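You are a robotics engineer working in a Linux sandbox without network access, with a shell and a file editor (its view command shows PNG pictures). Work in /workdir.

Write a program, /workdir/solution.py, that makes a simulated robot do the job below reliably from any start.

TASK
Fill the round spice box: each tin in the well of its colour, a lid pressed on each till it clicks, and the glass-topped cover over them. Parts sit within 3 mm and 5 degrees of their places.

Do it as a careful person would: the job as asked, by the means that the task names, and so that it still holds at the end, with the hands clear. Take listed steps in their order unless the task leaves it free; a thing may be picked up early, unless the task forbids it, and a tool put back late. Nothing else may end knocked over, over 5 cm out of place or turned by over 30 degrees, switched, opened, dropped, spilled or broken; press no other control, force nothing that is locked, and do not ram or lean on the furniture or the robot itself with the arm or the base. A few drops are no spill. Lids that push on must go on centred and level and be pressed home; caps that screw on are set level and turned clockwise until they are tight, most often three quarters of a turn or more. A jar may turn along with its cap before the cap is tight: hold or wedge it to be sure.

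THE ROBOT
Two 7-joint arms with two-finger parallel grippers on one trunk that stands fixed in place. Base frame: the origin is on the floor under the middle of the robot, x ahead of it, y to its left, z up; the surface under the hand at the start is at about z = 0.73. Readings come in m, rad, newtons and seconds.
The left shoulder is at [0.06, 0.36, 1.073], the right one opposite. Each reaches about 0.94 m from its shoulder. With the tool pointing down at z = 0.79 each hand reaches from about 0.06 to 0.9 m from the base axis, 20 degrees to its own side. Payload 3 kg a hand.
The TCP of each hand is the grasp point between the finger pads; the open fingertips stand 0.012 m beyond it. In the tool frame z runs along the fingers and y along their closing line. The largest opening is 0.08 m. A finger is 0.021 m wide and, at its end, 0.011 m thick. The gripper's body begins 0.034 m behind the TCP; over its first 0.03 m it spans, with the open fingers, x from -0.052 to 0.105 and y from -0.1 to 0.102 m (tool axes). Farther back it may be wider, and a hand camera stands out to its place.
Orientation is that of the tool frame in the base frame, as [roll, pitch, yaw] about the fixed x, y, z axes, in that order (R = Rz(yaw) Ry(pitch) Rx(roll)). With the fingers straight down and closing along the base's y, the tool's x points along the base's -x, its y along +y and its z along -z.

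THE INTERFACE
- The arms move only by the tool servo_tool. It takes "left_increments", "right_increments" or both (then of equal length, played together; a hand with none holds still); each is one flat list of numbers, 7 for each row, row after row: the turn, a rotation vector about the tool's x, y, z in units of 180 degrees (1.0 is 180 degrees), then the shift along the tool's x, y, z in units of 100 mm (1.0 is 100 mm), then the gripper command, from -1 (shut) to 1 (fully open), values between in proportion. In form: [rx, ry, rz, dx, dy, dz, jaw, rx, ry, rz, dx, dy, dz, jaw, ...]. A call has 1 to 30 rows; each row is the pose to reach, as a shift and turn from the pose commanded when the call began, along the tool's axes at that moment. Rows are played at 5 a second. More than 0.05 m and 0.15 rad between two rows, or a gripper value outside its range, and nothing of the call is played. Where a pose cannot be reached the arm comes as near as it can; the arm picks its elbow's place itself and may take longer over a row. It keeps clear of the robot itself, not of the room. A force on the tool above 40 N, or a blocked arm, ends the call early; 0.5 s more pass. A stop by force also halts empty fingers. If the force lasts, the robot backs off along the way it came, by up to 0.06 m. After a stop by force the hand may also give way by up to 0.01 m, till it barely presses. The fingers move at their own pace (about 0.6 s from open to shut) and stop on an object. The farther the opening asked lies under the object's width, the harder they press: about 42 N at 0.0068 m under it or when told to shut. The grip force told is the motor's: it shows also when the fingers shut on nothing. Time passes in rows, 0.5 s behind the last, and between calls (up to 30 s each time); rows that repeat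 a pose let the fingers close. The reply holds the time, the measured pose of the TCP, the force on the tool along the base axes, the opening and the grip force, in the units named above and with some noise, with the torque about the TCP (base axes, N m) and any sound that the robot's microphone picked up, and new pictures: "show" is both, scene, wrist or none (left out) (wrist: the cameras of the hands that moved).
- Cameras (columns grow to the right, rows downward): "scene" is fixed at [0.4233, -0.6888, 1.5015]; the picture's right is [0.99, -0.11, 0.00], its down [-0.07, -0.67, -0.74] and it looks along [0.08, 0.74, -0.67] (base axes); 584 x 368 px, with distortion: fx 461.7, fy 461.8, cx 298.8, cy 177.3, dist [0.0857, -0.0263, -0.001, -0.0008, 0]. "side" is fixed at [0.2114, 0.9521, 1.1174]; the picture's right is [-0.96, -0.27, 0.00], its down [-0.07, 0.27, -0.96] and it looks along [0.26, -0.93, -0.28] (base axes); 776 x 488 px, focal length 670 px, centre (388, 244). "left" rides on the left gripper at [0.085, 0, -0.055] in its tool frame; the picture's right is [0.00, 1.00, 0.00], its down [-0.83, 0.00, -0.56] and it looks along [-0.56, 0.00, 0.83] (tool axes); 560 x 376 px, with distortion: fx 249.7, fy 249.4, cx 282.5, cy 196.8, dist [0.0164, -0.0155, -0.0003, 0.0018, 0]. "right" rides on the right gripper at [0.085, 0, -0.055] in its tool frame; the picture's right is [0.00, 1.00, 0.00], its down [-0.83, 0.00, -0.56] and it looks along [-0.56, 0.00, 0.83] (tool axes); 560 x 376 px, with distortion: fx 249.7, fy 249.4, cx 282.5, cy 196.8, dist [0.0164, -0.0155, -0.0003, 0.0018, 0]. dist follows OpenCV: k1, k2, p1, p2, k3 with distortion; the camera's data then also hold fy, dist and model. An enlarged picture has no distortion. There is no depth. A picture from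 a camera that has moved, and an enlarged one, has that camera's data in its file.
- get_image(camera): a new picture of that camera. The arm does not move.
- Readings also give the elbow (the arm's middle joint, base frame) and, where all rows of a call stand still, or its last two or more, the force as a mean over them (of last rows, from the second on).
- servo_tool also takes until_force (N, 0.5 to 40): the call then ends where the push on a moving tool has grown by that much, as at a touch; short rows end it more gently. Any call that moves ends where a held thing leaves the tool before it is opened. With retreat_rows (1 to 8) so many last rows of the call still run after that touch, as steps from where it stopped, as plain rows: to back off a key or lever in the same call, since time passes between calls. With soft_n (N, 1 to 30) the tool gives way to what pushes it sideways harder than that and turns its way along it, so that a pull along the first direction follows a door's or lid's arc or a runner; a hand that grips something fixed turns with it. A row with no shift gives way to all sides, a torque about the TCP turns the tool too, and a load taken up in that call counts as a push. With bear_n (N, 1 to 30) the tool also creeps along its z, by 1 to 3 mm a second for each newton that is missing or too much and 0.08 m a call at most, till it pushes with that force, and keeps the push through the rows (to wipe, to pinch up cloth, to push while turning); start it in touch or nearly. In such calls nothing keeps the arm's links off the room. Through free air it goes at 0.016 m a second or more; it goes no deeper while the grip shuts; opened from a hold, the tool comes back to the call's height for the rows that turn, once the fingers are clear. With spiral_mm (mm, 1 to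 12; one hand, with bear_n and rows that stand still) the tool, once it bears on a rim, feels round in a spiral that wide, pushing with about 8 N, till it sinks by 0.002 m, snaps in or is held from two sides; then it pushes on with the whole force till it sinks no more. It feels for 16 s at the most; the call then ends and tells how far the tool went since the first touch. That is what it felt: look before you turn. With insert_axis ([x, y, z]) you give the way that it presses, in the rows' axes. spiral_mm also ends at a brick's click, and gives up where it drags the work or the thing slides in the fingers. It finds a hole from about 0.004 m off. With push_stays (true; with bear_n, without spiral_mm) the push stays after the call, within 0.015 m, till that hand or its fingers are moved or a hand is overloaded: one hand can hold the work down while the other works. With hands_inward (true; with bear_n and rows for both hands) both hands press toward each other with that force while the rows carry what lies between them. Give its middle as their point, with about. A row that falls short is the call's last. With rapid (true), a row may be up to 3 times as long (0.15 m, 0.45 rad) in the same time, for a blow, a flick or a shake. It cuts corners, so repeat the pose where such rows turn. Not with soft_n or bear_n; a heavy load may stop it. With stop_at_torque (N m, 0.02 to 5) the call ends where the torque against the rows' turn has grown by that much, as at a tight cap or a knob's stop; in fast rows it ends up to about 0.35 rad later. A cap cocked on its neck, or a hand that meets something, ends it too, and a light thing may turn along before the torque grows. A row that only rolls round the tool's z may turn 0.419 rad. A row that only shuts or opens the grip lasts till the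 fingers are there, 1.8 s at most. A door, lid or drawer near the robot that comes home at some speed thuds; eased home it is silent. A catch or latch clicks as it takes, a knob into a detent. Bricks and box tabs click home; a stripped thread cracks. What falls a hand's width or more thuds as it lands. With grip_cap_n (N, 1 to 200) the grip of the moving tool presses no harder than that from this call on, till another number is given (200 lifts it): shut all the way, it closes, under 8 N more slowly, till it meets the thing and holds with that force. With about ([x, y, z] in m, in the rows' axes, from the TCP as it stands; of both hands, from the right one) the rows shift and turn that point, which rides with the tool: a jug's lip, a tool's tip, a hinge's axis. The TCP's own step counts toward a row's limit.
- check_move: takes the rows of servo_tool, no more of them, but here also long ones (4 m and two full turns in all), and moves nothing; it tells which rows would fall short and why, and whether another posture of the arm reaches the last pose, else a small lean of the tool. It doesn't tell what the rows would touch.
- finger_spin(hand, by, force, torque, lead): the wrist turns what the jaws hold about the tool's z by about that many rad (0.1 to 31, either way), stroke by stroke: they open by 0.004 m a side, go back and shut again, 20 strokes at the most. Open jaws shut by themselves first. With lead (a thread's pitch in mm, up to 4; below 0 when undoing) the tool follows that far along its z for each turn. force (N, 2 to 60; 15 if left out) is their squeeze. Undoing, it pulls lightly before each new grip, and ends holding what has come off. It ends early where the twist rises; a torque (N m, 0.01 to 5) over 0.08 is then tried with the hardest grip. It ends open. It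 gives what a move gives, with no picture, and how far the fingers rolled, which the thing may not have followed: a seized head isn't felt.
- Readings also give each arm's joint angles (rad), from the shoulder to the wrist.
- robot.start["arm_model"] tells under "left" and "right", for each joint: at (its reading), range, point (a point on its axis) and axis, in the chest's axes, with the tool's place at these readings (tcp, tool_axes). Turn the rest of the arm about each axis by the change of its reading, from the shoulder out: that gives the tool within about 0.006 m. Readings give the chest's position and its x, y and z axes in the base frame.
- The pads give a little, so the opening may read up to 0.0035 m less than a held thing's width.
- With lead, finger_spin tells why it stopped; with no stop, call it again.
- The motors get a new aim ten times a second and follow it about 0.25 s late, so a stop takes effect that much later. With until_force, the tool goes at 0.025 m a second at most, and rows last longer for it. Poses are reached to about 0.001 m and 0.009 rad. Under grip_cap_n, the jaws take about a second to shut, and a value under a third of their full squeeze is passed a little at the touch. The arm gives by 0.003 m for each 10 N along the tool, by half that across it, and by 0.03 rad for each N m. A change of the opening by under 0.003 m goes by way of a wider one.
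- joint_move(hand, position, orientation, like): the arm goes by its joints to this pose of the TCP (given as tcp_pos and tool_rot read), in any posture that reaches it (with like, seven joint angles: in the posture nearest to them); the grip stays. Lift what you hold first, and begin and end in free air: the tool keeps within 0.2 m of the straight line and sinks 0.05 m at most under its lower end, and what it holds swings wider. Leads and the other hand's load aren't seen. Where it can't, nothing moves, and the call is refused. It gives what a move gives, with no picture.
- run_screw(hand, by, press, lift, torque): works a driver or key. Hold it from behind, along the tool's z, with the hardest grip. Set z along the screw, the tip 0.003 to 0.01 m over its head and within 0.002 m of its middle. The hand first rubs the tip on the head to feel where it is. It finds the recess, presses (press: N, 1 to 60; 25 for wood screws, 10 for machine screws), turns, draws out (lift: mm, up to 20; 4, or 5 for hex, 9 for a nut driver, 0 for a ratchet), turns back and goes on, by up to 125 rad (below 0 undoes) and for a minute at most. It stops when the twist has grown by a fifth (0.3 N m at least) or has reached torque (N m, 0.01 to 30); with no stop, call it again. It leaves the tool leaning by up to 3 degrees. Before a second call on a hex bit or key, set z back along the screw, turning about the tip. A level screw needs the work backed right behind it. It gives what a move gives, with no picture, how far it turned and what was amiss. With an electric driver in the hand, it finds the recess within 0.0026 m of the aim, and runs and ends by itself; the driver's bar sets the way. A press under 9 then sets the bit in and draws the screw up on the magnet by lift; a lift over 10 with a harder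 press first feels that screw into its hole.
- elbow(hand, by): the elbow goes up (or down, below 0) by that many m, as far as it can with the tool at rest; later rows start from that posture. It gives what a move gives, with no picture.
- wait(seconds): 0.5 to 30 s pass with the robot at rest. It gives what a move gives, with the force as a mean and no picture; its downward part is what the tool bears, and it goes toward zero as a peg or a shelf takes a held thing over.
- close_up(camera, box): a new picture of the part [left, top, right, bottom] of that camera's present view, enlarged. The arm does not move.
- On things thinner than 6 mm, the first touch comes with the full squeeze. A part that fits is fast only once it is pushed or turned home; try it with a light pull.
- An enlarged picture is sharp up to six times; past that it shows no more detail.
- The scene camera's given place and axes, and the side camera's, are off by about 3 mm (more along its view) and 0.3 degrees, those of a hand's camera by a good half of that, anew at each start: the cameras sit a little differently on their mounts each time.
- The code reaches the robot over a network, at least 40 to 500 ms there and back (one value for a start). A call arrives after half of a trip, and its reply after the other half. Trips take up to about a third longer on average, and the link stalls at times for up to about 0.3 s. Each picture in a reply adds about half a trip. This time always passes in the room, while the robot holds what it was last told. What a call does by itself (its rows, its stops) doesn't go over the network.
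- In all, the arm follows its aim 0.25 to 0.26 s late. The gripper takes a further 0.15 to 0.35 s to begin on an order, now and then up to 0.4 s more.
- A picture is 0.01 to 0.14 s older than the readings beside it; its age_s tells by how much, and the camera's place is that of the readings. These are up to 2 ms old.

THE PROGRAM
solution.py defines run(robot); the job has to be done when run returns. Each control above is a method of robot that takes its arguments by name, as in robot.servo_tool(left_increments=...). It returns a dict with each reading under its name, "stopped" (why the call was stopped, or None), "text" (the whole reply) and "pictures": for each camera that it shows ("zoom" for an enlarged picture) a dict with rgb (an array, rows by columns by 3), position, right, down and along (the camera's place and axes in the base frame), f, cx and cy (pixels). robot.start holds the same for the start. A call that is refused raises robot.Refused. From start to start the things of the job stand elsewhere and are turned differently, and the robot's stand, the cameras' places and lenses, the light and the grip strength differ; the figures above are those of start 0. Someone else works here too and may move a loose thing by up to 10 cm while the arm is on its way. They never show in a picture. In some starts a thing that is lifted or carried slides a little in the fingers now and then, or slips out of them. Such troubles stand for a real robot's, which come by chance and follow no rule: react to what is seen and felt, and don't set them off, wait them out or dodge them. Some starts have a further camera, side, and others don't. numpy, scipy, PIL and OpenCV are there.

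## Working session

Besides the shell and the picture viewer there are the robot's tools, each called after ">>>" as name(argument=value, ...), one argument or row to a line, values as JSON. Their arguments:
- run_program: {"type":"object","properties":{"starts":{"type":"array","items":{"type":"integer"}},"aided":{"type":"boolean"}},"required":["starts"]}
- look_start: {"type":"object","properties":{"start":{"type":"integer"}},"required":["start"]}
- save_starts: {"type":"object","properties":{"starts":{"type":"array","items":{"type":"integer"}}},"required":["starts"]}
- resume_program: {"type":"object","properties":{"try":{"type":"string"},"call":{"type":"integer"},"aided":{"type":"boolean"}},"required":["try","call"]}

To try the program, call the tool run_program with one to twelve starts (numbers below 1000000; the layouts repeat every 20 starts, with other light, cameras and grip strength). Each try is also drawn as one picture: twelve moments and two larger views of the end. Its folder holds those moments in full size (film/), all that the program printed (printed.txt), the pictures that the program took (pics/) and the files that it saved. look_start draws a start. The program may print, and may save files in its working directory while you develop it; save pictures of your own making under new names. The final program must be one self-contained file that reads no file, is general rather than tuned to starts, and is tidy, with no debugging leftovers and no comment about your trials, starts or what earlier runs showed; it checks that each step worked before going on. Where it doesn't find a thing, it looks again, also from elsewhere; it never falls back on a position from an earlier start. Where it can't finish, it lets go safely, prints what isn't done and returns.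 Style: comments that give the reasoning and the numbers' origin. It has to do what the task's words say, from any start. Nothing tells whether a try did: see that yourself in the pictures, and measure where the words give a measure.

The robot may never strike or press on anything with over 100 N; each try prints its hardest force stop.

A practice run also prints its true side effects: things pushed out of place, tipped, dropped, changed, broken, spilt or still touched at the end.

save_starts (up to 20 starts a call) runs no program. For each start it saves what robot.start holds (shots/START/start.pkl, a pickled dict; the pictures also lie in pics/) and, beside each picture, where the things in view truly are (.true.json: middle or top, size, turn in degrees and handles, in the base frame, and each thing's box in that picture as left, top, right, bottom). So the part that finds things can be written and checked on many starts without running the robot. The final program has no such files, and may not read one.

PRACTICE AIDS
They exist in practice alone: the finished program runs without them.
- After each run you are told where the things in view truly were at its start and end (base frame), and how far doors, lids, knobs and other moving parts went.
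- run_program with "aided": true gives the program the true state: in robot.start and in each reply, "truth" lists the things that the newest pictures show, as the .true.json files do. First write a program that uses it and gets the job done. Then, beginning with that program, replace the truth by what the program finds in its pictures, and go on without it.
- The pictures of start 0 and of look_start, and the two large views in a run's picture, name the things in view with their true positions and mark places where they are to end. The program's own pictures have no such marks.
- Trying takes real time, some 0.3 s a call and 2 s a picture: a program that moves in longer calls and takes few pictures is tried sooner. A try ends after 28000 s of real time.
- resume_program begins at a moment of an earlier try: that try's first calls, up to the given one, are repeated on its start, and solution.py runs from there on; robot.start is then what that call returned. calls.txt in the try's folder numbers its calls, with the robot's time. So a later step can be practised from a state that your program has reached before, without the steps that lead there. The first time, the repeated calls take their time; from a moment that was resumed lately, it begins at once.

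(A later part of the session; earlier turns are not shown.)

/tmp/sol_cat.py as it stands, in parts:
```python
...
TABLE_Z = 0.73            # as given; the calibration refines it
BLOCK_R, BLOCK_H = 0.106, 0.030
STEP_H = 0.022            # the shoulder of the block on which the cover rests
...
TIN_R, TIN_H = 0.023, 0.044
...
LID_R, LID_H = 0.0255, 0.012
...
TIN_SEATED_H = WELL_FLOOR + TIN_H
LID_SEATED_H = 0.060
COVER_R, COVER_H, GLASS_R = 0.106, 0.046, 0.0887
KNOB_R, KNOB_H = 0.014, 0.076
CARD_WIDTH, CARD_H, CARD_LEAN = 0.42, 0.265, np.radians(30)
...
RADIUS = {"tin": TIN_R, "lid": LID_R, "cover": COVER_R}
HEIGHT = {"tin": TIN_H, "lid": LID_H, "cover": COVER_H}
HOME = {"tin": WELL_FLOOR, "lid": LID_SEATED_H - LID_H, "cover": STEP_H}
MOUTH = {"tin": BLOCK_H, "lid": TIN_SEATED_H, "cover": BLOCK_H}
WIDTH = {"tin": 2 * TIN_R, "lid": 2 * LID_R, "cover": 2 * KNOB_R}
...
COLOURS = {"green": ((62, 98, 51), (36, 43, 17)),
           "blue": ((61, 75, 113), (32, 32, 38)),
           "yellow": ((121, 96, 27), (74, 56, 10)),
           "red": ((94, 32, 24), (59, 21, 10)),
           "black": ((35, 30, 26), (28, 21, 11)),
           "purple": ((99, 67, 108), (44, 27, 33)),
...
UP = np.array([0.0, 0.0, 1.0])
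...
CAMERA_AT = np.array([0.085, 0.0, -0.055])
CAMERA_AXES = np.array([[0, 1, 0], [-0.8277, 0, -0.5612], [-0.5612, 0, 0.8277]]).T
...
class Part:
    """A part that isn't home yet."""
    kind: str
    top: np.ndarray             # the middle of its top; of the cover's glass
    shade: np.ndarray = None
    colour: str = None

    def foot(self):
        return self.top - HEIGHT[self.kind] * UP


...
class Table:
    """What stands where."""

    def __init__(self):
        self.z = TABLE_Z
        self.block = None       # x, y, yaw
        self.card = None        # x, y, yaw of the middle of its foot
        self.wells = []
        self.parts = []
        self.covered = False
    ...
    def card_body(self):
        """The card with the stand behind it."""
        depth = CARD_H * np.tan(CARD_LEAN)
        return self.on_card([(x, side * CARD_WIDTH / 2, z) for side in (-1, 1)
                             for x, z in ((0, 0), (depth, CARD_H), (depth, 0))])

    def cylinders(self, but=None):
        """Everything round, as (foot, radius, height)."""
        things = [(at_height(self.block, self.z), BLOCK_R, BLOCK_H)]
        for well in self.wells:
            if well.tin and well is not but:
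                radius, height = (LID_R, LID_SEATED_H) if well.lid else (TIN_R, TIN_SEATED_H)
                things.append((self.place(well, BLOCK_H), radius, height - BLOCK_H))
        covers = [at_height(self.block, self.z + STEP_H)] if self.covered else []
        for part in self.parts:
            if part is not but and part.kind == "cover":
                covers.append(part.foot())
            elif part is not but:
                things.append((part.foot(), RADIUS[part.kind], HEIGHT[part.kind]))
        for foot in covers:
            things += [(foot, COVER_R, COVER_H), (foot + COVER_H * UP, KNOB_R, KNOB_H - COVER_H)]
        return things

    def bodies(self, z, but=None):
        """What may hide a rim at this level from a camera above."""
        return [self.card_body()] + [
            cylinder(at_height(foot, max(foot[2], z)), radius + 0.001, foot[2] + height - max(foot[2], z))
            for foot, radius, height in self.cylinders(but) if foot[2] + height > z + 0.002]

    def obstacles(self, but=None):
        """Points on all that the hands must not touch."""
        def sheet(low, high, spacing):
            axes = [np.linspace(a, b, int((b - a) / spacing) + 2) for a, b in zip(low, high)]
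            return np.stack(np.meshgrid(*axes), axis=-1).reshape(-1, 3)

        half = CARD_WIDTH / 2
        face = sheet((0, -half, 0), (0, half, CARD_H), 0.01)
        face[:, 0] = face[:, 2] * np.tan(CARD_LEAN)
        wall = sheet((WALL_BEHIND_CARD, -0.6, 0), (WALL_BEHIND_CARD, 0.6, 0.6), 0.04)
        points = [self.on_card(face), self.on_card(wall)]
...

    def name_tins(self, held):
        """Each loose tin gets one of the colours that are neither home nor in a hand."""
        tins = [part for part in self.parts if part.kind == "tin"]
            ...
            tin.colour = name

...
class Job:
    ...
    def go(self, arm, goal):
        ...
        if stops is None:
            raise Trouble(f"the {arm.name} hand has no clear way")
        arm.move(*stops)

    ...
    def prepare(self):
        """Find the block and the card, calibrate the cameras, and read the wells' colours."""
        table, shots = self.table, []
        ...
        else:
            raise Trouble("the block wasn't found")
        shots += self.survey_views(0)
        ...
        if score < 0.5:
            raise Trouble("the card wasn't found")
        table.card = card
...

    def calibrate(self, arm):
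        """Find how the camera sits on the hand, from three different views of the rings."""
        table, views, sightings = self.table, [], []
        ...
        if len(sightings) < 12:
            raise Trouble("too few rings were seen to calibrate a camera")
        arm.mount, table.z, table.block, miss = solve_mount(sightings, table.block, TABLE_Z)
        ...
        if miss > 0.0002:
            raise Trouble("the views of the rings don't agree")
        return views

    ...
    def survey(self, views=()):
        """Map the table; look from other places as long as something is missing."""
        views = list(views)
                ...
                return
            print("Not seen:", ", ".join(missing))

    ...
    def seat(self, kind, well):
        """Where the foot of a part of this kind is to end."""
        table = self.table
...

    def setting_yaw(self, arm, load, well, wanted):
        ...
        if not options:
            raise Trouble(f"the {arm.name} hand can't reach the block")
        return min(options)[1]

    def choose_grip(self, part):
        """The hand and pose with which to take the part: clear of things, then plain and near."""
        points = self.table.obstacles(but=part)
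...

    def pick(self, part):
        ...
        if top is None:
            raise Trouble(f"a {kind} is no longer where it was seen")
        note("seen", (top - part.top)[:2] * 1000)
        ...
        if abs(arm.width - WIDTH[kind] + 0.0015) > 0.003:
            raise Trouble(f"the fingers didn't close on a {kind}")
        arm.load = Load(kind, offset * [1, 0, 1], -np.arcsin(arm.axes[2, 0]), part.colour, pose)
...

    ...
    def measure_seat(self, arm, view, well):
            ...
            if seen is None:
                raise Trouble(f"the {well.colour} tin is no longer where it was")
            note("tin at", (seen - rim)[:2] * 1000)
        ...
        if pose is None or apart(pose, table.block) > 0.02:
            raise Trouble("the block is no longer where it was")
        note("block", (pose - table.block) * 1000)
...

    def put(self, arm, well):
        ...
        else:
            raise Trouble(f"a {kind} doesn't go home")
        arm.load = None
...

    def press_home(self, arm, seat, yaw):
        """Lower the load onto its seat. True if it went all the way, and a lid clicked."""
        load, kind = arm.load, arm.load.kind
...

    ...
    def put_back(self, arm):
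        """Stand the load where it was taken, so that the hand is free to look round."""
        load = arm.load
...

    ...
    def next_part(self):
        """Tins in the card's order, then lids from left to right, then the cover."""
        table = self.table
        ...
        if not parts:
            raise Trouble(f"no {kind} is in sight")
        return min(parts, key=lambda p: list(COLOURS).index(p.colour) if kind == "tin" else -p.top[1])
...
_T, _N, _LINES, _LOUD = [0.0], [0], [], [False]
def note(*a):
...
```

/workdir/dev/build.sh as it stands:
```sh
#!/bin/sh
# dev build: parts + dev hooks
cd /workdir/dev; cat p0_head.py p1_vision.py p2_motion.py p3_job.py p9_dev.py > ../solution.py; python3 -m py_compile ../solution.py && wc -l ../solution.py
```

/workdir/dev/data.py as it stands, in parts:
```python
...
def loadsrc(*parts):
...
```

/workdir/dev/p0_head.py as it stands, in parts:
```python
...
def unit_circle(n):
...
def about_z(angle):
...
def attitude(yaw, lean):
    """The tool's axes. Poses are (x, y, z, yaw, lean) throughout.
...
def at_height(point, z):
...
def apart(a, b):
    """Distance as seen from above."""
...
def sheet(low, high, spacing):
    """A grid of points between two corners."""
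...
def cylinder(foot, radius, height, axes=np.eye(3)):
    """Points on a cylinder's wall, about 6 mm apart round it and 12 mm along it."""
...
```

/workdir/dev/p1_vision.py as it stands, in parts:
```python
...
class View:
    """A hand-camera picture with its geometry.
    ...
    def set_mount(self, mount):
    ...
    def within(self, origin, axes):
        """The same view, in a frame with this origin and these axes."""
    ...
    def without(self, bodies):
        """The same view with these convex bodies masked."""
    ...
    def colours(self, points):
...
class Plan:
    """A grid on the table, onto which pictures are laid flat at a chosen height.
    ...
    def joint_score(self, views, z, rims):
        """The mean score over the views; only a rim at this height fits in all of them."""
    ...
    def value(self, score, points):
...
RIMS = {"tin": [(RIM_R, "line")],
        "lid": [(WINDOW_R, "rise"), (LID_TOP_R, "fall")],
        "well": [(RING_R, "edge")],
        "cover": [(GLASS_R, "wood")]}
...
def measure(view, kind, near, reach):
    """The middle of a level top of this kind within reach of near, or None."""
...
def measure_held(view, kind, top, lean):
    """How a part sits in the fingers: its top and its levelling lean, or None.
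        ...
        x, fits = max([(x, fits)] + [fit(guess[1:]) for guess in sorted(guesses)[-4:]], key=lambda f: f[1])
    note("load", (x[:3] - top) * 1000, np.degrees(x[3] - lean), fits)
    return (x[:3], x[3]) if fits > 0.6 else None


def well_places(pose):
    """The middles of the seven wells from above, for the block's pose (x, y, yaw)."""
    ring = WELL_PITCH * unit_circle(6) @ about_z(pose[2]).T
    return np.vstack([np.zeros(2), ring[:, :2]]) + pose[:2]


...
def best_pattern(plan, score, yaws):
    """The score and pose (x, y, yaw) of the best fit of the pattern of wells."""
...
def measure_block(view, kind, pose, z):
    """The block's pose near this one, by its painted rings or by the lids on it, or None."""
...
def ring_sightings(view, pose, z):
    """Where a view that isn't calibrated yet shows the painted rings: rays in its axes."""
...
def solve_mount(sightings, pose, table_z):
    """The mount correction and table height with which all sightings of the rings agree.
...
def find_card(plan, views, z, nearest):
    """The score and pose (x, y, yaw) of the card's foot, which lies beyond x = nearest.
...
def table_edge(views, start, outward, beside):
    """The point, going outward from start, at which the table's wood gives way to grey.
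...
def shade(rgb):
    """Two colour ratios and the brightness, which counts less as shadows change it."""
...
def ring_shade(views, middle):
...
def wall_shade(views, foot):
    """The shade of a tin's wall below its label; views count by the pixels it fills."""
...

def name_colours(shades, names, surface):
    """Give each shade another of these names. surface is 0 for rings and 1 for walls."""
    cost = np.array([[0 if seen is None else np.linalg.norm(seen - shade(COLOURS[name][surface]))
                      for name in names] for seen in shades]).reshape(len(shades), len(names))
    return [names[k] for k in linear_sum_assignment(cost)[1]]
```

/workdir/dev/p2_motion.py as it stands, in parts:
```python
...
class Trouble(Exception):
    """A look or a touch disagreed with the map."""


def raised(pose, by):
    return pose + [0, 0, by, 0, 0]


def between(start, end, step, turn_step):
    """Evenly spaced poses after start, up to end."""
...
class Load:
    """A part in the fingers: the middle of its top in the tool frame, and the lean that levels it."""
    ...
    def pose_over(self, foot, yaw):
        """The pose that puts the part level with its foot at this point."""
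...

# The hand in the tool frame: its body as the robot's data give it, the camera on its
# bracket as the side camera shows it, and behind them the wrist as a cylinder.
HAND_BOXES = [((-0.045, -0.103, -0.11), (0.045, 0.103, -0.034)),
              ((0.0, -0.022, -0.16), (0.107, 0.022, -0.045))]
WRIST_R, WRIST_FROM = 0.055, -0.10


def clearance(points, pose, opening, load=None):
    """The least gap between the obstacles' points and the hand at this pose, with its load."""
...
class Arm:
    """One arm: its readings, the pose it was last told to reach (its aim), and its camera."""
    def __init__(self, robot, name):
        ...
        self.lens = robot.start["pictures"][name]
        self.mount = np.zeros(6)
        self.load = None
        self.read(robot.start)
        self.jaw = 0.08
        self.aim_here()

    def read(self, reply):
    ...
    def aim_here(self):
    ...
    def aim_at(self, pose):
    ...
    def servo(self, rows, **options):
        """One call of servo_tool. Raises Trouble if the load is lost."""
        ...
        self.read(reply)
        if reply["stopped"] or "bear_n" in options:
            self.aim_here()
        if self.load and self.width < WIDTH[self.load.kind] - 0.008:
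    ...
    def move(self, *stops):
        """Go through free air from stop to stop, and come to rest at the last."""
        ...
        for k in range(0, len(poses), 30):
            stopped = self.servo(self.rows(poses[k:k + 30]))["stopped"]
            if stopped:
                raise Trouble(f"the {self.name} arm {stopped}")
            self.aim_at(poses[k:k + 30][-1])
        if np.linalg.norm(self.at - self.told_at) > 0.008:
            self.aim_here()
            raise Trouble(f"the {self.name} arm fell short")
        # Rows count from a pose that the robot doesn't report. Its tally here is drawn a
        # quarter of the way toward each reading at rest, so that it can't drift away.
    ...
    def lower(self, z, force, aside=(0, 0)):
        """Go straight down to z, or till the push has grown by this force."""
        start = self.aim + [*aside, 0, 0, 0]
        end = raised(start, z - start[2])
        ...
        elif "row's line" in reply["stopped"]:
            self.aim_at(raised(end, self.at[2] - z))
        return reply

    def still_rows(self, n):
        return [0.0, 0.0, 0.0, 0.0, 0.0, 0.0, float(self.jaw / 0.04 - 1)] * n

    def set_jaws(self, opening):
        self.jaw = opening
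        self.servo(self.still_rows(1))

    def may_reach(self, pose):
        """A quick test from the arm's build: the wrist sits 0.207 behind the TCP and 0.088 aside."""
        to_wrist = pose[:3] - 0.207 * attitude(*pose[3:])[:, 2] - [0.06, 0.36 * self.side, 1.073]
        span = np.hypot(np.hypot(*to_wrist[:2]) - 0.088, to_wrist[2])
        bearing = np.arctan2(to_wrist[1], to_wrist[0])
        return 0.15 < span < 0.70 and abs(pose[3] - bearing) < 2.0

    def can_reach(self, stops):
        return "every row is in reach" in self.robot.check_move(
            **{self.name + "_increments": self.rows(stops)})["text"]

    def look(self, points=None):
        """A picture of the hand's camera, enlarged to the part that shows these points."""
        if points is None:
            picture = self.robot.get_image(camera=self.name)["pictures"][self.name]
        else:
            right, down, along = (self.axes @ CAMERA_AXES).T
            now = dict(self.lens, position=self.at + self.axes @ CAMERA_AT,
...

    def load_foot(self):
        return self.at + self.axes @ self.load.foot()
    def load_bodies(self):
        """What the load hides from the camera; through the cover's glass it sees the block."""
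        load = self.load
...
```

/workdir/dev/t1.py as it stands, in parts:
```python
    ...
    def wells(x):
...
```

```bash
cd /workdir/dev; grep -h "block 0" ../runs/010_start42/notes.txt; python3 - <<'E'
def sub(f,a,b):
    s=open(f).read(); assert s.count(a)==1,(f,a,s.count(a)); open(f,'w').write(s.replace(a,b))
f='p2_motion.py'
sub(f,'''    """A look or a touch disagreed with the map."""
''','''    """A look or a touch disagreed with the map."""


class OutOfReach(Trouble):
    """An arm went only as near to a pose as it could."""
''')
sub(f,'''# The hand in the tool frame: its body as the robot's data give it, the camera on its
# bracket as the side camera shows it, and behind them the wrist as a cylinder.
HAND_BOXES = [((-0.045, -0.103, -0.11), (0.045, 0.103, -0.034)),
              ((0.0, -0.022, -0.16), (0.107, 0.022, -0.045))]
WRIST_R, WRIST_FROM = 0.055, -0.10
''','''# The hand in the tool frame, within the span that the robot's data give: a flat body,
# the camera on its bracket, and a cylinder for the body's thick middle and the wrist.
HAND_BOXES = [((-0.028, -0.103, -0.11), (0.028, 0.103, -0.034)),
              ((0.0, -0.022, -0.16), (0.107, 0.022, -0.045))]
WRIST_R, WRIST_FROM = 0.052, -0.034
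''')
sub(f,'''        self.mount = np.zeros(6)
        self.load = None
''','''        self.mount = np.zeros(6)
        self.table_z = None     # the table's level in this arm's own readings
        self.load = None
        self.clicked = False
''')
sub(f,'''        if reply["stopped"] or "bear_n" in options:
''','''        self.clicked |= "snap" in reply["text"]
        if reply["stopped"] or "soft_n" in options:
''')
sub(f,'''            stopped = self.servo(self.rows(poses[k:k + 30]))["stopped"]
            if stopped:
                raise Trouble(f"the {self.name} arm {stopped}")
            self.aim_at(poses[k:k + 30][-1])
        if np.linalg.norm(self.at - self.told_at) > 0.008:
            self.aim_here()
            raise Trouble(f"the {self.name} arm fell short")
''','''            reply = self.servo(self.rows(poses[k:k + 30]))
            if reply["stopped"]:
                raise Trouble(reply["stopped"])
            if "out of reach" in reply["text"]:
                self.aim_here()
                raise OutOfReach(f"the {self.name} arm fell short")
            self.aim_at(poses[k:k + 30][-1])
''')
sub(f,'''        """Go straight down to z, or till the push has grown by this force."""
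''','''        """Go straight down to z, or till the push has grown by this force. True if it did."""
''')
sub(f,'''            self.aim_at(raised(end, self.at[2] - z))
        return reply

    def still_rows(self, n):
        return [0.0, 0.0, 0.0, 0.0, 0.0, 0.0, float(self.jaw / 0.04 - 1)] * n

    def set_jaws(self, opening):
        self.jaw = opening
        self.servo(self.still_rows(1))

    def may_reach(self, pose):
        """A quick test from the arm's build: the wrist sits 0.207 behind the TCP and 0.088 aside."""
        to_wrist = pose[:3] - 0.207 * attitude(*pose[3:])[:, 2] - [0.06, 0.36 * self.side, 1.073]
        span = np.hypot(np.hypot(*to_wrist[:2]) - 0.088, to_wrist[2])
        bearing = np.arctan2(to_wrist[1], to_wrist[0])
        return 0.15 < span < 0.70 and abs(pose[3] - bearing) < 2.0
''','''            self.aim_at(raised(end, self.at[2] - z))
        return bool(reply["stopped"])

    def press(self, z, force, aside=(0, 0)):
        """Like lower, but giving way sideways, so that a chamfer can lead the load in.

        A stop acts 0.25 s late; at 6 mm a second that adds only 5 N.
        """
        start = self.aim + [*aside, 0, 0, 0]
        rows = self.rows(between(start, raised(start, z - start[2]), 0.0012, 0.13)[:30])
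        return bool(self.servo(rows, until_force=force, soft_n=1)["stopped"])

    def set_jaws(self, opening):
        self.jaw = opening
        self.servo([0.0] * 6 + [float(opening / 0.04 - 1)])

    def strain(self, pose):
        """0 where the arm has room to spare, 1 or more where it is stretched out or folded up.

        By the arm's model the wrist sits 0.207 behind the TCP and 0.088 aside, and the
        elbow lets it be 0.21 to 0.72 from the shoulder.
        """
        to_wrist = pose[:3] - 0.207 * attitude(*pose[3:])[:, 2] - [0.06, 0.36 * self.side, 1.073]
        span = np.hypot(np.hypot(*to_wrist[:2]) - 0.088, to_wrist[2])
        twist = abs(pose[3] - np.arctan2(to_wrist[1], to_wrist[0]))
        return max(0, (span - 0.68) / 0.035, (0.30 - span) / 0.06, (twist - 1.7) / 0.3)
''')
sub('p1_vision.py','''    note("load", (x[:3] - top) * 1000, np.degrees(x[3] - lean), fits)
    return (x[:3], x[3]) if fits > 0.6 else None
''','''    note("load", (x[:3] - top) * 1000, np.degrees(x[3] - lean), fits)
    if fits < 0.6:
        return None
    # The distance is told by the rim's size alone, which glints and bright spices
    # falsify by up to 1.5 %. A smaller change along the line of sight isn't believed.
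    sight = (top - view.at) / np.linalg.norm(top - view.at)
    along = (x[:3] - top) @ sight
    return x[:3] - (along * sight if abs(along) < 0.002 else 0), x[3]
''')
E
cat > p3_job.py <<'E'


# ------------------------------------------------------------------- the map

@dataclass(eq=False)
class Part:
    """A part that isn't home yet."""
    kind: str
    top: np.ndarray             # the middle of its top; of the cover's glass
    shade: np.ndarray = None
    colour: str = None

    def foot(self):
        return self.top - HEIGHT[self.kind] * UP


@dataclass(eq=False)
class Well:
    colour: str
    tin: bool = False
    lid: bool = False


class Table:
    """What stands where."""

    def __init__(self):
        self.z = TABLE_Z
        self.block = None       # x, y, yaw
        self.card = None        # x, y, yaw of the middle of its foot
        self.surroundings = []  # points on the card, the wall and the neighbouring table
        self.wells = []
        self.parts = []
        self.covered = False

    def place(self, well, height):
        return at_height(well_places(self.block)[self.wells.index(well)], self.z + height)

    def on_card(self, points):
        return np.asarray(points) @ about_z(self.card[2]).T + at_height(self.card, self.z)

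    def card_body(self):
        """The card with the stand behind it."""
        depth = CARD_H * np.tan(CARD_LEAN)
        return self.on_card([(x, side * CARD_WIDTH / 2, z) for side in (-1, 1)
                             for x, z in ((0, 0), (depth, CARD_H), (depth, 0))])

    def map_surroundings(self, views):
        """The card, the wall at the table's far edge, and the basket beyond its right edge."""
        views = [view.without([self.card_body()]) for view in views]
        foot, beside = at_height(self.card, self.z), CARD_WIDTH / 2 + np.arange(0.03, 0.1, 0.004)
        far = table_edge(views, foot + [0.12, 0, 0], np.array([1, 0, 0]), np.append(beside, -beside))[0]
        right = table_edge(views, foot - [0, beside[0], 0], np.array([0, -1, 0]),
                           np.arange(-0.3, 0.15, 0.01))[1]
        note("edges", (far - foot[0]) * 1000, (right - foot[1]) * 1000)
        face = sheet((0, -CARD_WIDTH / 2, 0), (0, CARD_WIDTH / 2, CARD_H), 0.01)
        face[:, 0] = face[:, 2] * np.tan(CARD_LEAN)
        self.surroundings = [self.on_card(face), sheet((far, -0.6, self.z), (far, 0.6, self.z + 0.45), 0.012)]
        # The basket's rim, and the cloths in it: from and to how far beyond the edge, and how high.
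        for inner, outer, height in ((0.045, 0.075, 0.033), (0.075, 0.2, 0.058)):
            self.surroundings.append(sheet((far - 0.6, right - outer, self.z + height),
                                           (far, right - inner, self.z + height), 0.015))

    def cylinders(self, but=None):
        """Everything round, as (foot, radius, height)."""
        things = [(at_height(self.block, self.z), BLOCK_R, BLOCK_H)]
        for well in self.wells:
            if well.tin and well is not but:
                radius, height = (LID_R, LID_SEATED_H) if well.lid else (TIN_R, TIN_SEATED_H)
                things.append((self.place(well, BLOCK_H), radius, height - BLOCK_H))
        covers = [at_height(self.block, self.z + STEP_H)] if self.covered else []
        for part in self.parts:
            if part is not but and part.kind == "cover":
                covers.append(part.foot())
            elif part is not but:
                things.append((part.foot(), RADIUS[part.kind], HEIGHT[part.kind]))
        for foot in covers:
            things += [(foot, COVER_R, COVER_H), (foot + COVER_H * UP, KNOB_R, KNOB_H - COVER_H)]
        return things

    def bodies(self, z, but=None):
        """What may hide a rim at this level from a camera above."""
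        return [self.card_body()] + [
            cylinder(at_height(foot, max(foot[2], z)), radius + 0.001, foot[2] + height - max(foot[2], z))
            for foot, radius, height in self.cylinders(but) if foot[2] + height > z + 0.002]

    def obstacles(self, but=None):
        """Points on all that the hands must not touch."""
        points = list(self.surroundings)
        for foot, radius, height in self.cylinders(but):
            points.append(cylinder(foot, radius, height))
            points += [cylinder(foot + height * UP, r, 0) for r in np.arange(radius - 0.02, 0.02, -0.02)]
        return np.unique(np.vstack(points), axis=0)

    def ring_shades(self, views):
        return [ring_shade(views, at_height(place, self.z + BLOCK_H)) for place in well_places(self.block)]

    def map_block(self, plan, views):
        """Find the block again, and see which of its wells are still filled."""
        # The wells show by their rings when empty, else by the tins or lids in them.
        scores = [plan.joint_score(views, self.z + height, RIMS[kind]) for kind, height in
                  (("well", BLOCK_H), ("tin", TIN_SEATED_H), ("lid", LID_SEATED_H))]
        yaws = self.block[2] + np.radians(np.arange(-30, 30, 1))
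        best, block = best_pattern(plan, np.max(scores, axis=0), yaws)
        if best < 0.5:
            return False
        self.block = block
        # The pattern repeats every 60 degrees; the rings' colours tell which turn it is.
        outer, names = self.ring_shades(views)[1:], [well.colour for well in self.wells[1:]]
        misfits = [shade_costs(outer[k:] + outer[:k], names, 0).trace() for k in range(6)]
        self.block[2] += np.argmin(misfits) * np.pi / 3
        tins, lids = (plan.value(score, well_places(self.block)) for score in scores[1:])
        note("block", best, self.block * 1000, "turn", np.array(misfits), "tins", tins, "lids", lids)
        # A rim that is there scores 0.55 or more, one that isn't 0.45 at most; the
        # record is only overruled where the pictures leave no doubt.
        for well, tin, lid in zip(self.wells, tins, lids):
            well.lid = well.lid and lid > 0.5
            well.tin = well.tin and (well.lid or tin > 0.3)
        return True

    def map_parts(self, plan, views, held):
        """Find the parts that are neither home nor held. Returns the kinds that are missing."""
        due = {"cover": not self.covered, "tin": sum(not well.tin for well in self.wells),
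               "lid": sum(not well.lid for well in self.wells)}
        self.parts, missing = [], []
        for kind, least in (("cover", 0.55), ("lid", 0.6), ("tin", 0.45)):
            count, z = due[kind] - sum(load.kind == kind for load in held), self.z + HEIGHT[kind]
            peaks = plan.peaks(plan.joint_score(views, z, RIMS[kind]), least) if count else []
            note(kind, count, [round(float(v), 2) for v, _ in peaks[:count + 2]])
            for _, xy in peaks:
                free = all(apart(xy, foot) > radius + RADIUS[kind] - 0.006
                           for foot, radius, _ in self.cylinders())
                if count and free:
                    self.parts.append(Part(kind, at_height(xy, z)))
                    count -= 1
            missing += [kind] * count
        tins = [part for part in self.parts if part.kind == "tin"]
        for tin in tins:
            tin.shade = self.read_shade(tin, views)
        self.name_tins([load.colour for load in held])
        return missing + ["tin's colour"] * (sum(tin.shade is None for tin in tins) > 1)

    def name_tins(self, held):
        """Each loose tin gets one of the colours that are neither home nor in a hand."""
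        tins = [part for part in self.parts if part.kind == "tin"]
        names = [well.colour for well in self.wells if not well.tin and well.colour not in held]
        for tin, name in zip(tins, name_colours([tin.shade for tin in tins], names, 1)):
            tin.colour = name

    def read_shade(self, tin, views):
        foot = tin.foot()
        nearer = [[cylinder(f, r + 0.002, h + 0.001) for f, r, h in self.cylinders(tin)
                   if apart(f, view.at) - r < apart(foot, view.at)] for view in views]
        return wall_shade([view.without(b) for view, b in zip(views, nearer)], foot)

    def still_to_do(self):
        return ([f"the {well.colour} tin" for well in self.wells if not well.tin]
                + [f"the lid of the {well.colour} tin" for well in self.wells if not well.lid]
                + ["the tins and their lids"] * (not self.wells) + ["the cover"] * (not self.covered))


# ------------------------------------------------------------------- the job

LOOK_Z = 1.03           # survey height of the TCP: 3 cm above the card's top
PLAY = 0.012            # the jaws open this much wider than a part to go round it
RELEASE = 0.007         # and this much to let go of it between its neighbours
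GRIP = {"tin": 0.039, "lid": 0.015, "cover": 0.070}     # the TCP above a part's foot
# From this height of the TCP the camera has the whole part in view, and the
# fingertips pass over all that stands on the table.
HOVER = {"tin": 0.095, "lid": 0.095, "cover": 0.16}
CARRY = {"tin": 0.070, "lid": 0.094, "cover": 0.072}    # a part's foot over its place
# A chamfer leads a part in from 2 mm off. If it stays caught, these offsets are tried,
# first along the camera's line of sight, where the measures are weakest.
NUDGES = 0.0016 * np.array([(0, 0, 0), (0, 0, 0), (-1, 0, 0), (1, 0, 0), (0, 1, 0), (0, -1, 0)])


class Job:
    def __init__(self, robot):
        self.robot = robot
        self.arms = [Arm(robot, "left"), Arm(robot, "right")]
        self.table = Table()
        self.surveys = 0

    # .............................................................. travelling

    def route(self, arm, goal):
        """Stops that lead the hand to the goal clear of everything.

        The straight way is tried first, then ways that go higher or back from the card.
        """
        points, start, opening = self.table.obstacles(), arm.aim, max(arm.jaw, arm.width)
        enough = min(0.008, *(clearance(points, p, opening, arm.load) - 0.002 for p in (start, goal)))
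        detours = sorted(itertools.product((0, 0.06, 0.12, 0.2), (0, 0.03, 0.07, 0.15, 0.25)), key=sum)
        for back, up in detours:
            stops = [goal]
            if back or up:
                x, z = max(start[0], goal[0]) - back, min(start[2], goal[2]) + up
                bends = [np.array([min(p[0], x), p[1], max(p[2], z), *p[3:]]) for p in (start, goal)]
                stops = [p for p in bends if (p != start).any() and (p != goal).any()] + stops
            poses = (p for a, b in zip([start] + stops, stops) for p in between(a, b, 0.012, 0.12))
            if all(clearance(points, p, opening, arm.load) >= enough for p in poses):
                return stops
        raise Trouble(f"the {arm.name} hand has no clear way")

    def go(self, arm, goal):
        # Till the card is found, all moves stay above it.
        arm.move(*(self.route(arm, goal) if self.table.surroundings else [goal]))

    def rest(self, arm):
        self.go(arm, np.array([0.36, 0.52 * arm.side, LOOK_Z, 0, arm.load.lean if arm.load else 0]))

    def make_way(self, arm, goal):
        """Send the other hand to its rest if it is near this hand's goal."""
        other = self.arms[arm is self.arms[0]]
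        if other.side * other.aim[1] < 0.5 and other.side * (other.aim[1] - goal[1]) < 0.45:
            self.rest(other)

    def travel(self, arm, goal):
        self.make_way(arm, goal)
        self.go(arm, goal)

    def look_from(self, arm, pose, points=None):
        # A view from as near as the arm gets will do.
        with contextlib.suppress(OutOfReach):
            self.travel(arm, pose)
        return arm.look(points).without(arm.load_bodies())

    # ............................................................... surveying

    def look_down(self, arm, x, y, yaw=0.0):
        # Leaning 0.3 rad back, the camera looks nearly straight down.
        pose = np.array([x, y, LOOK_Z, yaw, -0.3])
        while arm.strain(pose) > 0.5 and pose[0] > 0.45:
            pose[0] -= 0.02
        return arm, self.look_from(arm, pose)

    def survey_shots(self):
        """Pictures of the whole table from two rows of places; other places each time."""
        x, y = self.table.block[:2] + 0.04 * np.sin(self.surveys * np.array([2.0, 1.1]))
        yaw = 0.35 * np.sin(self.surveys * 1.6)
        self.surveys += 1
        return [self.look_down(arm, x + dx, y + dy * arm.side, yaw) for arm in self.arms
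                for dx, dy in ((0.17, 0.28), (0.12, 0.07), (-0.07, 0.0), (-0.05, 0.26))]

    def prepare(self):
        """Find the block and the card, calibrate the cameras, and read the wells' colours."""
        table, shots = self.table, []
        for arm in self.arms:
            arm.move(raised(arm.aim, max(0, LOOK_Z - arm.aim[2])))
        plan = Plan((0.15, -0.55), (1.0, 0.55), 0.0015)
        for x, y in ((0.42, 0.25), (0.58, 0.2), (0.34, 0.32)):
            shots += [self.look_down(arm, x, y * arm.side) for arm in self.arms]
            rings = plan.joint_score([view for _, view in shots], table.z + BLOCK_H, RIMS["well"])
            score, table.block = best_pattern(plan, rings, np.radians(np.arange(0, 60, 2)))
            if score > 0.5:
                break
        else:
            raise Trouble("the block wasn't found")
        shots = self.survey_shots()
        views = [view for _, view in shots]
        score, table.card = find_card(plan, views, table.z, table.block[0] + BLOCK_R)
        if score < 0.5:
            raise Trouble("the card wasn't found")
        table.map_surroundings(views)
        rings = [view for arm in self.arms[::-1] for view in self.calibrate(arm)]
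        table.wells = [Well(name) for name in name_colours(table.ring_shades(rings), list(COLOURS), 0)]
        for arm, view in shots:
            view.set_mount(arm.mount)
        table.map_surroundings(views)
        return views

    def calibrate(self, arm):
        """Find how the camera sits on the hand, from three different views of the rings."""
        table, views, sightings = self.table, [], []
        middle = at_height(table.block, table.z + BLOCK_H)
        for yaw, lean, height in ((0, -0.45, 0.22), (-1.2, -0.1, 0.16), (1.2, -0.1, 0.16)):
            axes = attitude(yaw, lean)
            along = axes @ CAMERA_AXES[:, 2]
            camera = middle + along * height / along[2]
            pose = np.array([*(camera - axes @ CAMERA_AT), yaw, lean])
            views.append(self.look_from(arm, pose, middle + BLOCK_R * unit_circle(24)))
            sightings += ring_sightings(views[-1], table.block, middle[2])
        if len(sightings) < 12 or len({id(view) for view, _, _ in sightings}) < 3:
            raise Trouble("too few rings were seen to calibrate a camera")
        mount, z, block, miss = solve_mount(sightings, table.block, TABLE_Z)
        note("mount", arm.name, mount[:3] * 1000, z * 1000, miss * 1000)
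        if miss > 0.0002:
            raise Trouble("the views of the rings don't agree")
        arm.mount, arm.table_z, table.z, table.block = mount, z, z, block
        return views

    def survey(self, views=()):
        """Map the table; look from other places as long as something is missing."""
        table = self.table
        plan = Plan(table.card[:2] - (0.55, 0.48), table.card[:2] + (0.2, 0.48), 0.0015)
        for _ in range(3):
            views = [view.without([table.card_body()])
                     for view in views or [view for _, view in self.survey_shots()]]
            held = [arm.load for arm in self.arms if arm.load]
            missing = table.map_parts(plan, views, held) if table.map_block(plan, views) else ["block"]
            if not missing:
                return
            print("Not seen:", ", ".join(missing))
            views = ()
        if "block" in missing:
            raise Trouble("the block wasn't found")

    # ................................................................. picking

    def seat(self, kind, well):
        """Where the foot of a part of this kind is to end."""
        table = self.table
        return table.place(well, HOME[kind]) if well else at_height(table.block, table.z + HOME[kind])

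    def well_for(self, part):
        """A tin's own well; for a lid the middle one first, then from left to right."""
        table = self.table
        if part.kind == "tin":
            return next(well for well in table.wells if well.colour == part.colour)
        if part.kind == "lid":
            return min((well for well in table.wells if well.tin and not well.lid),
                       key=lambda well: (well is not table.wells[0], -table.place(well, 0)[1]))
        return None

    @staticmethod
    def grip_pose(part, yaw, lean):
        # A leaning fingertip reaches down with its corner, 0.0105 from its middle.
        rise = 0.0105 * abs(np.sin(lean)) - 0.012 * (1 - np.cos(lean))
        return np.array([*(part.foot() + (GRIP[part.kind] + rise) * UP), yaw, lean])

    def choose_grip(self, part):
        """The hand and pose with which to take the part: clear of things, then plain and near."""
        kind, points = part.kind, self.table.obstacles(but=part)
        points = points[np.linalg.norm(points - part.top, axis=1) < 0.45]
        seat, options = self.seat(kind, self.well_for(part)), []
        for yaw, lean in itertools.product(np.radians(np.arange(-90, 91, 5)), np.arange(-4, 7) * 0.05):
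            pose = self.grip_pose(part, yaw, lean)
            lifted = raised(pose, CARRY[kind])
            over_seat = np.array([*seat[:2], lifted[2], 0, lean])
            gap = min(clearance(points, p, WIDTH[kind] + PLAY) for p in (pose, lifted))
            # A millimetre under 8 of gap costs as much as 0.1 rad of lean or 1 rad of yaw.
            cost = 150 * max(0, 0.008 - gap) + 0.15 * abs(yaw) + 1.5 * abs(lean)
            for arm in self.arms:
                strain = max(arm.strain(p) for p in (pose, lifted, over_seat))
                offside = max(0, (self.table.block[1] - part.top[1]) * arm.side)
                if strain < 1 and gap > -0.002:
                    options.append((cost + 3 * offside + 0.3 * strain, arm, pose))
        for _, arm, pose in sorted(options, key=lambda option: option[0])[:40]:
            self.make_way(arm, pose)
            if arm.can_reach([raised(pose, CARRY[kind]), pose]):
                note("grip", kind, part.colour, part.top[:2], arm.name, np.degrees(pose[3:]), clearance(points, pose, WIDTH[kind] + PLAY) * 1000, arm.strain(pose))
                return arm, pose
        raise Trouble(f"no grip on a {kind} is clear and in reach")

    def pick(self, part):
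        """Take the part and lift it. Returns the arm that holds it."""
        table, kind = self.table, part.kind
        arm, pose = self.choose_grip(part)
        table.z = arm.table_z
        part.top[2] = table.z + HEIGHT[kind]
        arm.jaw = WIDTH[kind] + PLAY
        self.travel(arm, np.array([*pose[:2], table.z + HOVER[kind], *pose[3:]]))
        view = arm.look(cylinder(part.foot(), RADIUS[kind] + 0.012, HEIGHT[kind]))
        top = measure(view.without(table.bodies(part.top[2], but=part)), kind, part.top, 0.01)
        if top is None:
            raise Trouble(f"a {kind} is no longer where it was seen")
        note("seen", (top - part.top)[:2] * 1000)
        shift, part.top = (top - part.top)[:2], top
        if kind == "tin":
            seen = table.read_shade(part, [view])
            part.shade = part.shade if seen is None else seen
            table.name_tins([])
            note("shade", part.colour, part.shade - shade(COLOURS[part.colour][1]))
        pose = self.grip_pose(part, *pose[3:])
        if arm.lower(pose[2] + 0.03, 4, shift) or arm.lower(pose[2], 4, 0.5 * (top - arm.at)[:2]):
            raise Trouble(f"the hand touched something beside a {kind}")
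        offset = (part.top - arm.at) @ arm.axes
        arm.set_jaws(0)
        note("gripped", offset * 1000, arm.width * 1000)
        # The pads give by about 1.5 mm.
        if abs(arm.width - WIDTH[kind] + 0.0015) > 0.003:
            raise Trouble(f"the fingers didn't close on a {kind}")
        # Closing, the fingers have centred the part between them.
        arm.load = Load(kind, offset * [1, 0, 1], -np.arcsin(arm.axes[2, 0]), part.colour, pose)
        table.parts.remove(part)
        arm.move(raised(arm.aim, CARRY[kind]))
        return arm

    # ................................................................. placing

    def setting_yaw(self, arm, well):
        """The yaw near the present one with which the open fingers fit best round the seat."""
        load, options = arm.load, []
        points, seat = self.table.obstacles(but=well), self.seat(load.kind, well)
        points = points[np.linalg.norm(points - seat, axis=1) < 0.45]
        for yaw in np.radians(np.arange(-90, 91, 5)):
            pose = load.pose_over(seat, yaw)
            if arm.strain(pose) < 1:
                gap = clearance(points, pose, WIDTH[load.kind] + RELEASE)
                options.append((200 * max(0, 0.006 - gap) + 0.1 * abs(yaw - arm.aim[3]) + 0.05 * abs(yaw), yaw))
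        if not options:
            raise Trouble(f"the {arm.name} hand can't reach the block")
        return min(options)[1]

    def measure_seat(self, arm, view, well):
        """Measure where the load's foot is to end: on the tin for a lid, else by the wells."""
        table, kind = self.table, arm.load.kind
        view = view.without(arm.load_bodies())
        if kind == "lid":
            rim = table.place(well, TIN_SEATED_H)
            seen = measure(view.without(table.bodies(rim[2], but=well)), "tin", rim, 0.008)
            if seen is None:
                raise Trouble(f"the {well.colour} tin is no longer where it was")
            note("tin at", (seen - rim)[:2] * 1000)
            return at_height(seen, table.z + HOME[kind])
        by, z = ("well", table.z + BLOCK_H) if kind == "tin" else ("lid", table.z + LID_SEATED_H)
        pose = measure_block(view.without(table.bodies(z)), by, table.block, z)
        if pose is None or apart(pose, table.block) > 0.02:
            raise Trouble("the block is no longer where it was")
        note("block", (pose - table.block) * 1000)
        table.block = pose
        return self.seat(kind, well)

    def put(self, arm):
        """Set the load into its place, press it home and let go."""
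        table, load, kind = self.table, arm.load, arm.load.kind
        table.z, well = arm.table_z, self.well_for(load)
        yaw, seat = self.setting_yaw(arm, well), self.seat(kind, well)
        around_seat = (cylinder(table.place(well, MOUTH[kind]), 0.036, 0) if kind == "lid" else
                       cylinder(at_height(table.block, table.z + BLOCK_H), BLOCK_R, 0))
        for nudge in NUDGES:
            self.travel(arm, load.pose_over(at_height(seat, table.z + CARRY[kind]), yaw))
            view = arm.look_at_load(around_seat)
            # A part that has tipped is better stood down and taken afresh than forced in.
            if abs(load.lean - load.origin[4]) > 0.06:
                raise Trouble(f"a {kind} has tipped in the fingers")
            seat = self.measure_seat(arm, view, well)
            if self.press_home(arm, seat + about_z(yaw) @ nudge, yaw):
                break
            arm.move(raised(arm.aim, table.z + CARRY[kind] - arm.load_foot()[2]))
        else:
            raise Trouble(f"a {kind} doesn't go home")
        arm.load = None
        arm.set_jaws(WIDTH[kind] + RELEASE)
        if kind == "cover":
            table.covered = True
        else:
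            setattr(well, kind, True)
        arm.move(raised(arm.aim, 0.05))

    def press_home(self, arm, seat, yaw):
        """Lower the load onto its seat. True if it went all the way, and a lid clicked."""
        load, kind = arm.load, arm.load.kind

        def over_seat(z):
            return load.pose_over(at_height(seat, z), yaw)

        arm.move(over_seat(arm.load_foot()[2]))
        # Friction keeps the arm a little off its aim, by the same amount as long as it goes
        # on downward. So the aim is corrected on the way, by the miss of the stage before.
        arm.clicked, miss = False, np.zeros(2)
        for z in (arm.load_foot()[2] - 0.012, self.table.z + MOUTH[kind] + 0.005):
            touched = arm.lower(over_seat(z)[2], 5, 0.7 * miss)
            miss = (seat - arm.load_foot())[:2] * (not touched)
            note("  miss", miss * 1000, touched or "")
            if touched:
                break
        # A lid clicks at about 3 N. Much more than 10 N would turn a caught part in the pads.
        for aside in (0.6 * miss, (0, 0)):
            stopped = arm.press(over_seat(seat[2] - 0.007)[2], 10, aside)
            note("  press", stopped, arm.clicked, (arm.load_foot() - seat) * 1000, arm.force)
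            if abs(arm.load_foot()[2] - seat[2]) > 0.0015:
                arm.look_at_load()
            if stopped and abs(arm.load_foot()[2] - seat[2]) < 0.0015 and (arm.clicked or kind != "lid"):
                return True
        return False

    def put_back(self, arm):
        """Stand the load where it was taken, so that the hand is free to look round."""
        load = arm.load
        foot = at_height(load.origin, arm.table_z)
        self.travel(arm, load.pose_over(foot + CARRY[load.kind] * UP, load.origin[3]))
        arm.look_at_load()
        standing = load.pose_over(foot, load.origin[3])
        arm.move(raised(standing, CARRY[load.kind]))
        if arm.lower(standing[2] + 0.01, 4) or arm.press(standing[2] - 0.01, 4):
            # Any higher, it would be standing on some other part.
            if arm.load_foot()[2] < foot[2] + 0.008:
                arm.load = None
                arm.set_jaws(WIDTH[load.kind] + PLAY)
        arm.move(raised(arm.aim, CARRY[load.kind]))

    # ................................................................ the order

    def next_part(self):
        """Tins in the card's order, then lids from left to right, then the cover."""
        table = self.table
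        kind = ("tin" if not all(well.tin for well in table.wells) else
                "lid" if not all(well.lid for well in table.wells) else "cover")
        parts = [part for part in table.parts if part.kind == kind]
        if not parts:
            raise Trouble(f"no {kind} is in sight")
        return min(parts, key=lambda p: list(COLOURS).index(p.colour) if kind == "tin" else -p.top[1])

    def back_off(self):
        """Lift the hands out from between things, and stand down what they hold."""
        for arm in self.arms:
            if not arm.load and arm.jaw == 0:
                arm.set_jaws(min(0.08, arm.width + RELEASE))
            with contextlib.suppress(OutOfReach):
                if arm.aim[2] < self.table.z + 0.12:
                    arm.move(raised(arm.aim, self.table.z + 0.12 - arm.aim[2]))
            if arm.load:
                self.put_back(arm)
            if not arm.load:
                arm.jaw = 0.08

    def fill(self):
        """Map the table and do what is still to be done."""
        table = self.table
        self.back_off()
        self.survey(() if table.wells else self.prepare())
        while not table.covered:
            self.put(next((arm for arm in self.arms if arm.load), None) or self.pick(self.next_part()))

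    def work(self):
        """Go on after each trouble, till five in a row have brought the job no further."""
        setbacks, least_left = 0, np.inf
        while not self.table.covered and setbacks < 5:
            try:
                self.fill()
            except (Trouble, self.robot.Refused) as trouble:
                note("TROUBLE", trouble)
                left = len(self.table.still_to_do()) if self.table.wells else np.inf
                setbacks, least_left = 1 if left < least_left else setbacks + 1, min(left, least_left)
        for step in (self.back_off, *(lambda arm=arm: self.rest(arm) for arm in self.arms)):
            with contextlib.suppress(Trouble, self.robot.Refused):
                step()
        if not self.table.covered:
            print("Not done:", ", ".join(self.table.still_to_do()))


def run(robot):
    Job(robot).work()
E
python3 - <<'E'
def sub(f,a,b):
    s=open(f).read(); assert s.count(a)==1,(f,a,s.count(a)); open(f,'w').write(s.replace(a,b))
sub('p2_motion.py','''    def load_foot(self):''','''    def look_at_load(self, also=np.empty((0, 3))):
        """Measure how the load sits in the fingers, in which it may have slid or tipped."""
        load = self.load
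        view = self.look(np.vstack([also, cylinder(self.load_foot(), RADIUS[load.kind] + 0.008,
                                                   HEIGHT[load.kind])]))
        seen = measure_held(view.within(self.at, self.axes), load.kind, load.top, load.lean)
        if seen:
            load.top, load.lean = seen
        return view

    def load_foot(self):''')
sub('p1_vision.py','''def name_colours(shades, names, surface):
    """Give each shade another of these names. surface is 0 for rings and 1 for walls."""
    cost = np.array([[0 if seen is None else np.linalg.norm(seen - shade(COLOURS[name][surface]))
                      for name in names] for seen in shades]).reshape(len(shades), len(names))
    return [names[k] for k in linear_sum_assignment(cost)[1]]
''','''def shade_costs(shades, names, surface):
    """How far each shade is from each colour. surface is 0 for rings and 1 for walls."""
    return np.array([[0 if seen is None else np.linalg.norm(seen - shade(COLOURS[name][surface]))
                      for name in names] for seen in shades]).reshape(len(shades), len(names))


def name_colours(shades, names, surface):
    """Give each shade another of these names."""
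    return [names[k] for k in linear_sum_assignment(shade_costs(shades, names, surface))[1]]
''')
E
cat > t16.py <<'E'
from data import *
import time
S=loadsrc('p0_head','p1_vision','p2_motion','p3_job','p9_dev')
M=pickle.load(open('mounts.pkl','rb')); C=pickle.load(open('cards.pkl','rb'))
st=pickle.load(open('../shots/0/start.pkl','rb'))
class R:
    start=st
    def check_move(s,**k): return {'text':'every row is in reach'}
for s in map(int,sys.argv[1:]):
    log,T=survey(s); J=S.Job(R()); t=J.table; t.card=C[s]; V=[]
    for l in log:
        if l[0]=='calib': continue
        p=l[4]
        if p['rgb'].ndim!=3: p=dict(p,rgb=cv2.imdecode(p['rgb'],1))
        V.append(S.View(p,M[(s,l[1])][0],0.08))
    t.map_surroundings(V); t.block=M[(s,'left')][2]; t.wells=[S.Well(c) for c in S.COLOURS]; J.make_way=lambda *a:None
    for x in T:
        k='tin' if x['name'].endswith('tin') else 'lid' if 'lid' in x['name'] else 'cover' if 'cover' in x['name'] else None
        if k: t.parts.append(S.Part(k,np.array([*x['centre'][:2],0.73+S.HEIGHT[k]]),colour=x['name'].split()[0] if k=='tin' else None))
    out=[]; t0=time.time()
    while not t.covered:
        p=J.next_part(); k=p.kind
        try:
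            a,pose=J.choose_grip(p); g=S._LINES[-1].split(' ',3)[3]
            a.load=None; a.jaw=a.width=S.WIDTH[k]+S.PLAY; a.aim=np.array([*t.block[:2],0.84,0,0]); r1=J.route(a,np.array([*pose[:2],0.73+S.HOVER[k],*pose[3:]]))
            a.load=S.Load(k,(p.top-pose[:3])@S.attitude(*pose[3:]),pose[4],p.colour,pose); t.parts.remove(p); a.jaw=0; a.width=S.WIDTH[k]; a.aim=S.raised(pose,S.CARRY[k])
            w=J.well_for(p); yaw=J.setting_yaw(a,w); seat=J.seat(k,w); r2=J.route(a,a.load.pose_over(S.at_height(seat,0.73+S.CARRY[k]),yaw))
            gap=S.clearance(t.obstacles(but=w),a.load.pose_over(seat,yaw),S.WIDTH[k]+S.RELEASE)
            if abs(pose[3])>0.6 or abs(pose[4])>0 or len(r1)+len(r2)>3 or gap<0.004 or float(g.split()[-2])<7 or (a.side*(p.top[1]-t.block[1])<-0.1): out.append(f'   {g} stops {len(r1)},{len(r2)} set {np.degrees(yaw):.0f} {gap*1000:.0f}')
        except S.Trouble as e:
            out.append(f'   FAIL {k} {p.top} {e}'); w=J.well_for(p)
            if p in t.parts: t.parts.remove(p)
        if w: setattr(w,k,True)
        else: t.covered=True
    print(s%20,f'{time.time()-t0:.0f}s'); print('\n'.join(out))
E
python3 t16.py 32 35 24 28 25 39
```

```text
12 26s
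   tin red [0.877 0.283] left [-55.00 14.32] 7.95 0.79 stops 3,1 set -30 7
   tin white [0.482 0.230] left [0.000 0.000] 19.69 0 stops 1,1 set 0 4
   lid None [0.737 0.160] left [30.00 -2.86] 9.16 0 stops 1,1 set 35 5
   lid None [0.730 0.088] left [0.00 -2.86] 8.36 0 stops 1,1 set -25 6
   lid None [0.847 -0.263] right [45.00 5.73] 9.02 0.55 stops 1,1 set 35 5
15 27s
   tin yellow [0.380 0.355] left [0.00 -2.86] 29.25 0.65 stops 1,1 set -35 8
   tin purple [0.782 0.311] left [-90.00 0.00] 8.00 0 stops 2,2 set -85 6
   tin white [0.369 0.236] left [0.000 0.000] 18.85 0.61 stops 1,1 set 0 4
   lid None [0.626 0.080] left [0.00 -2.86] 8.52 0 stops 1,1 set -25 6
   lid None [0.622 0.002] right [-25.00 -2.86] 8.51 0 stops 1,1 set -25 6
   lid None [0.762 -0.258] right [55.00 0.00] 10.52 0 stops 3,3 set 90 5
4 23s
   tin yellow [0.277 0.222] right [0.000 0.000] 34.44 0 stops 1,1 set -35 6
   tin white [0.373 0.143] left [0.000 0.000] 17.00 0 stops 1,1 set 0 4
   lid None [0.575 -0.021] left [0.00 -2.86] 8.94 0 stops 1,1 set 25 6
8 25s
   tin white [0.417 0.105] left [0.000 0.000] 41.20 0 stops 1,1 set 0 4
   lid None [0.730 -0.056] right [0.00 -2.86] 8.66 0 stops 1,1 set -25 6
   lid None [0.847 -0.357] right [55.00 0.00] 7.96 0.84 stops 3,1 set 35 5
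5 25s
   tin red [0.811 0.252] left [-75.00 17.19] 9.07 0 stops 3,3 set -30 6
   tin white [0.422 0.231] left [0.000 0.000] 33.26 0 stops 1,1 set 0 4
   lid None [0.658 0.034] right [0.00 -2.86] 8.23 0 stops 1,1 set -25 6
   lid None [0.824 -0.261] right [70.00 14.32] 10.17 0 stops 2,2 set 85 5
19 20s
   tin black [0.738 0.144] left [-45.00 2.86] 7.97 0 stops 1,1 set 35 8
   tin white [0.365 0.095] left [0.000 0.000] 20.10 0 stops 1,1 set 0 4
   lid None [0.596 -0.093] right [0.00 -2.86] 8.16 0 stops 1,1 set 30 5
   lid None [0.732 -0.391] right [45.00 5.73] 8.08 0 stops 1,1 set 85 5grep: ../runs/010_start42/notes.txt: No such file or directory
```

```bash
cd /workdir/dev; ./build.sh
```

```text
1341 ../solution.py
```

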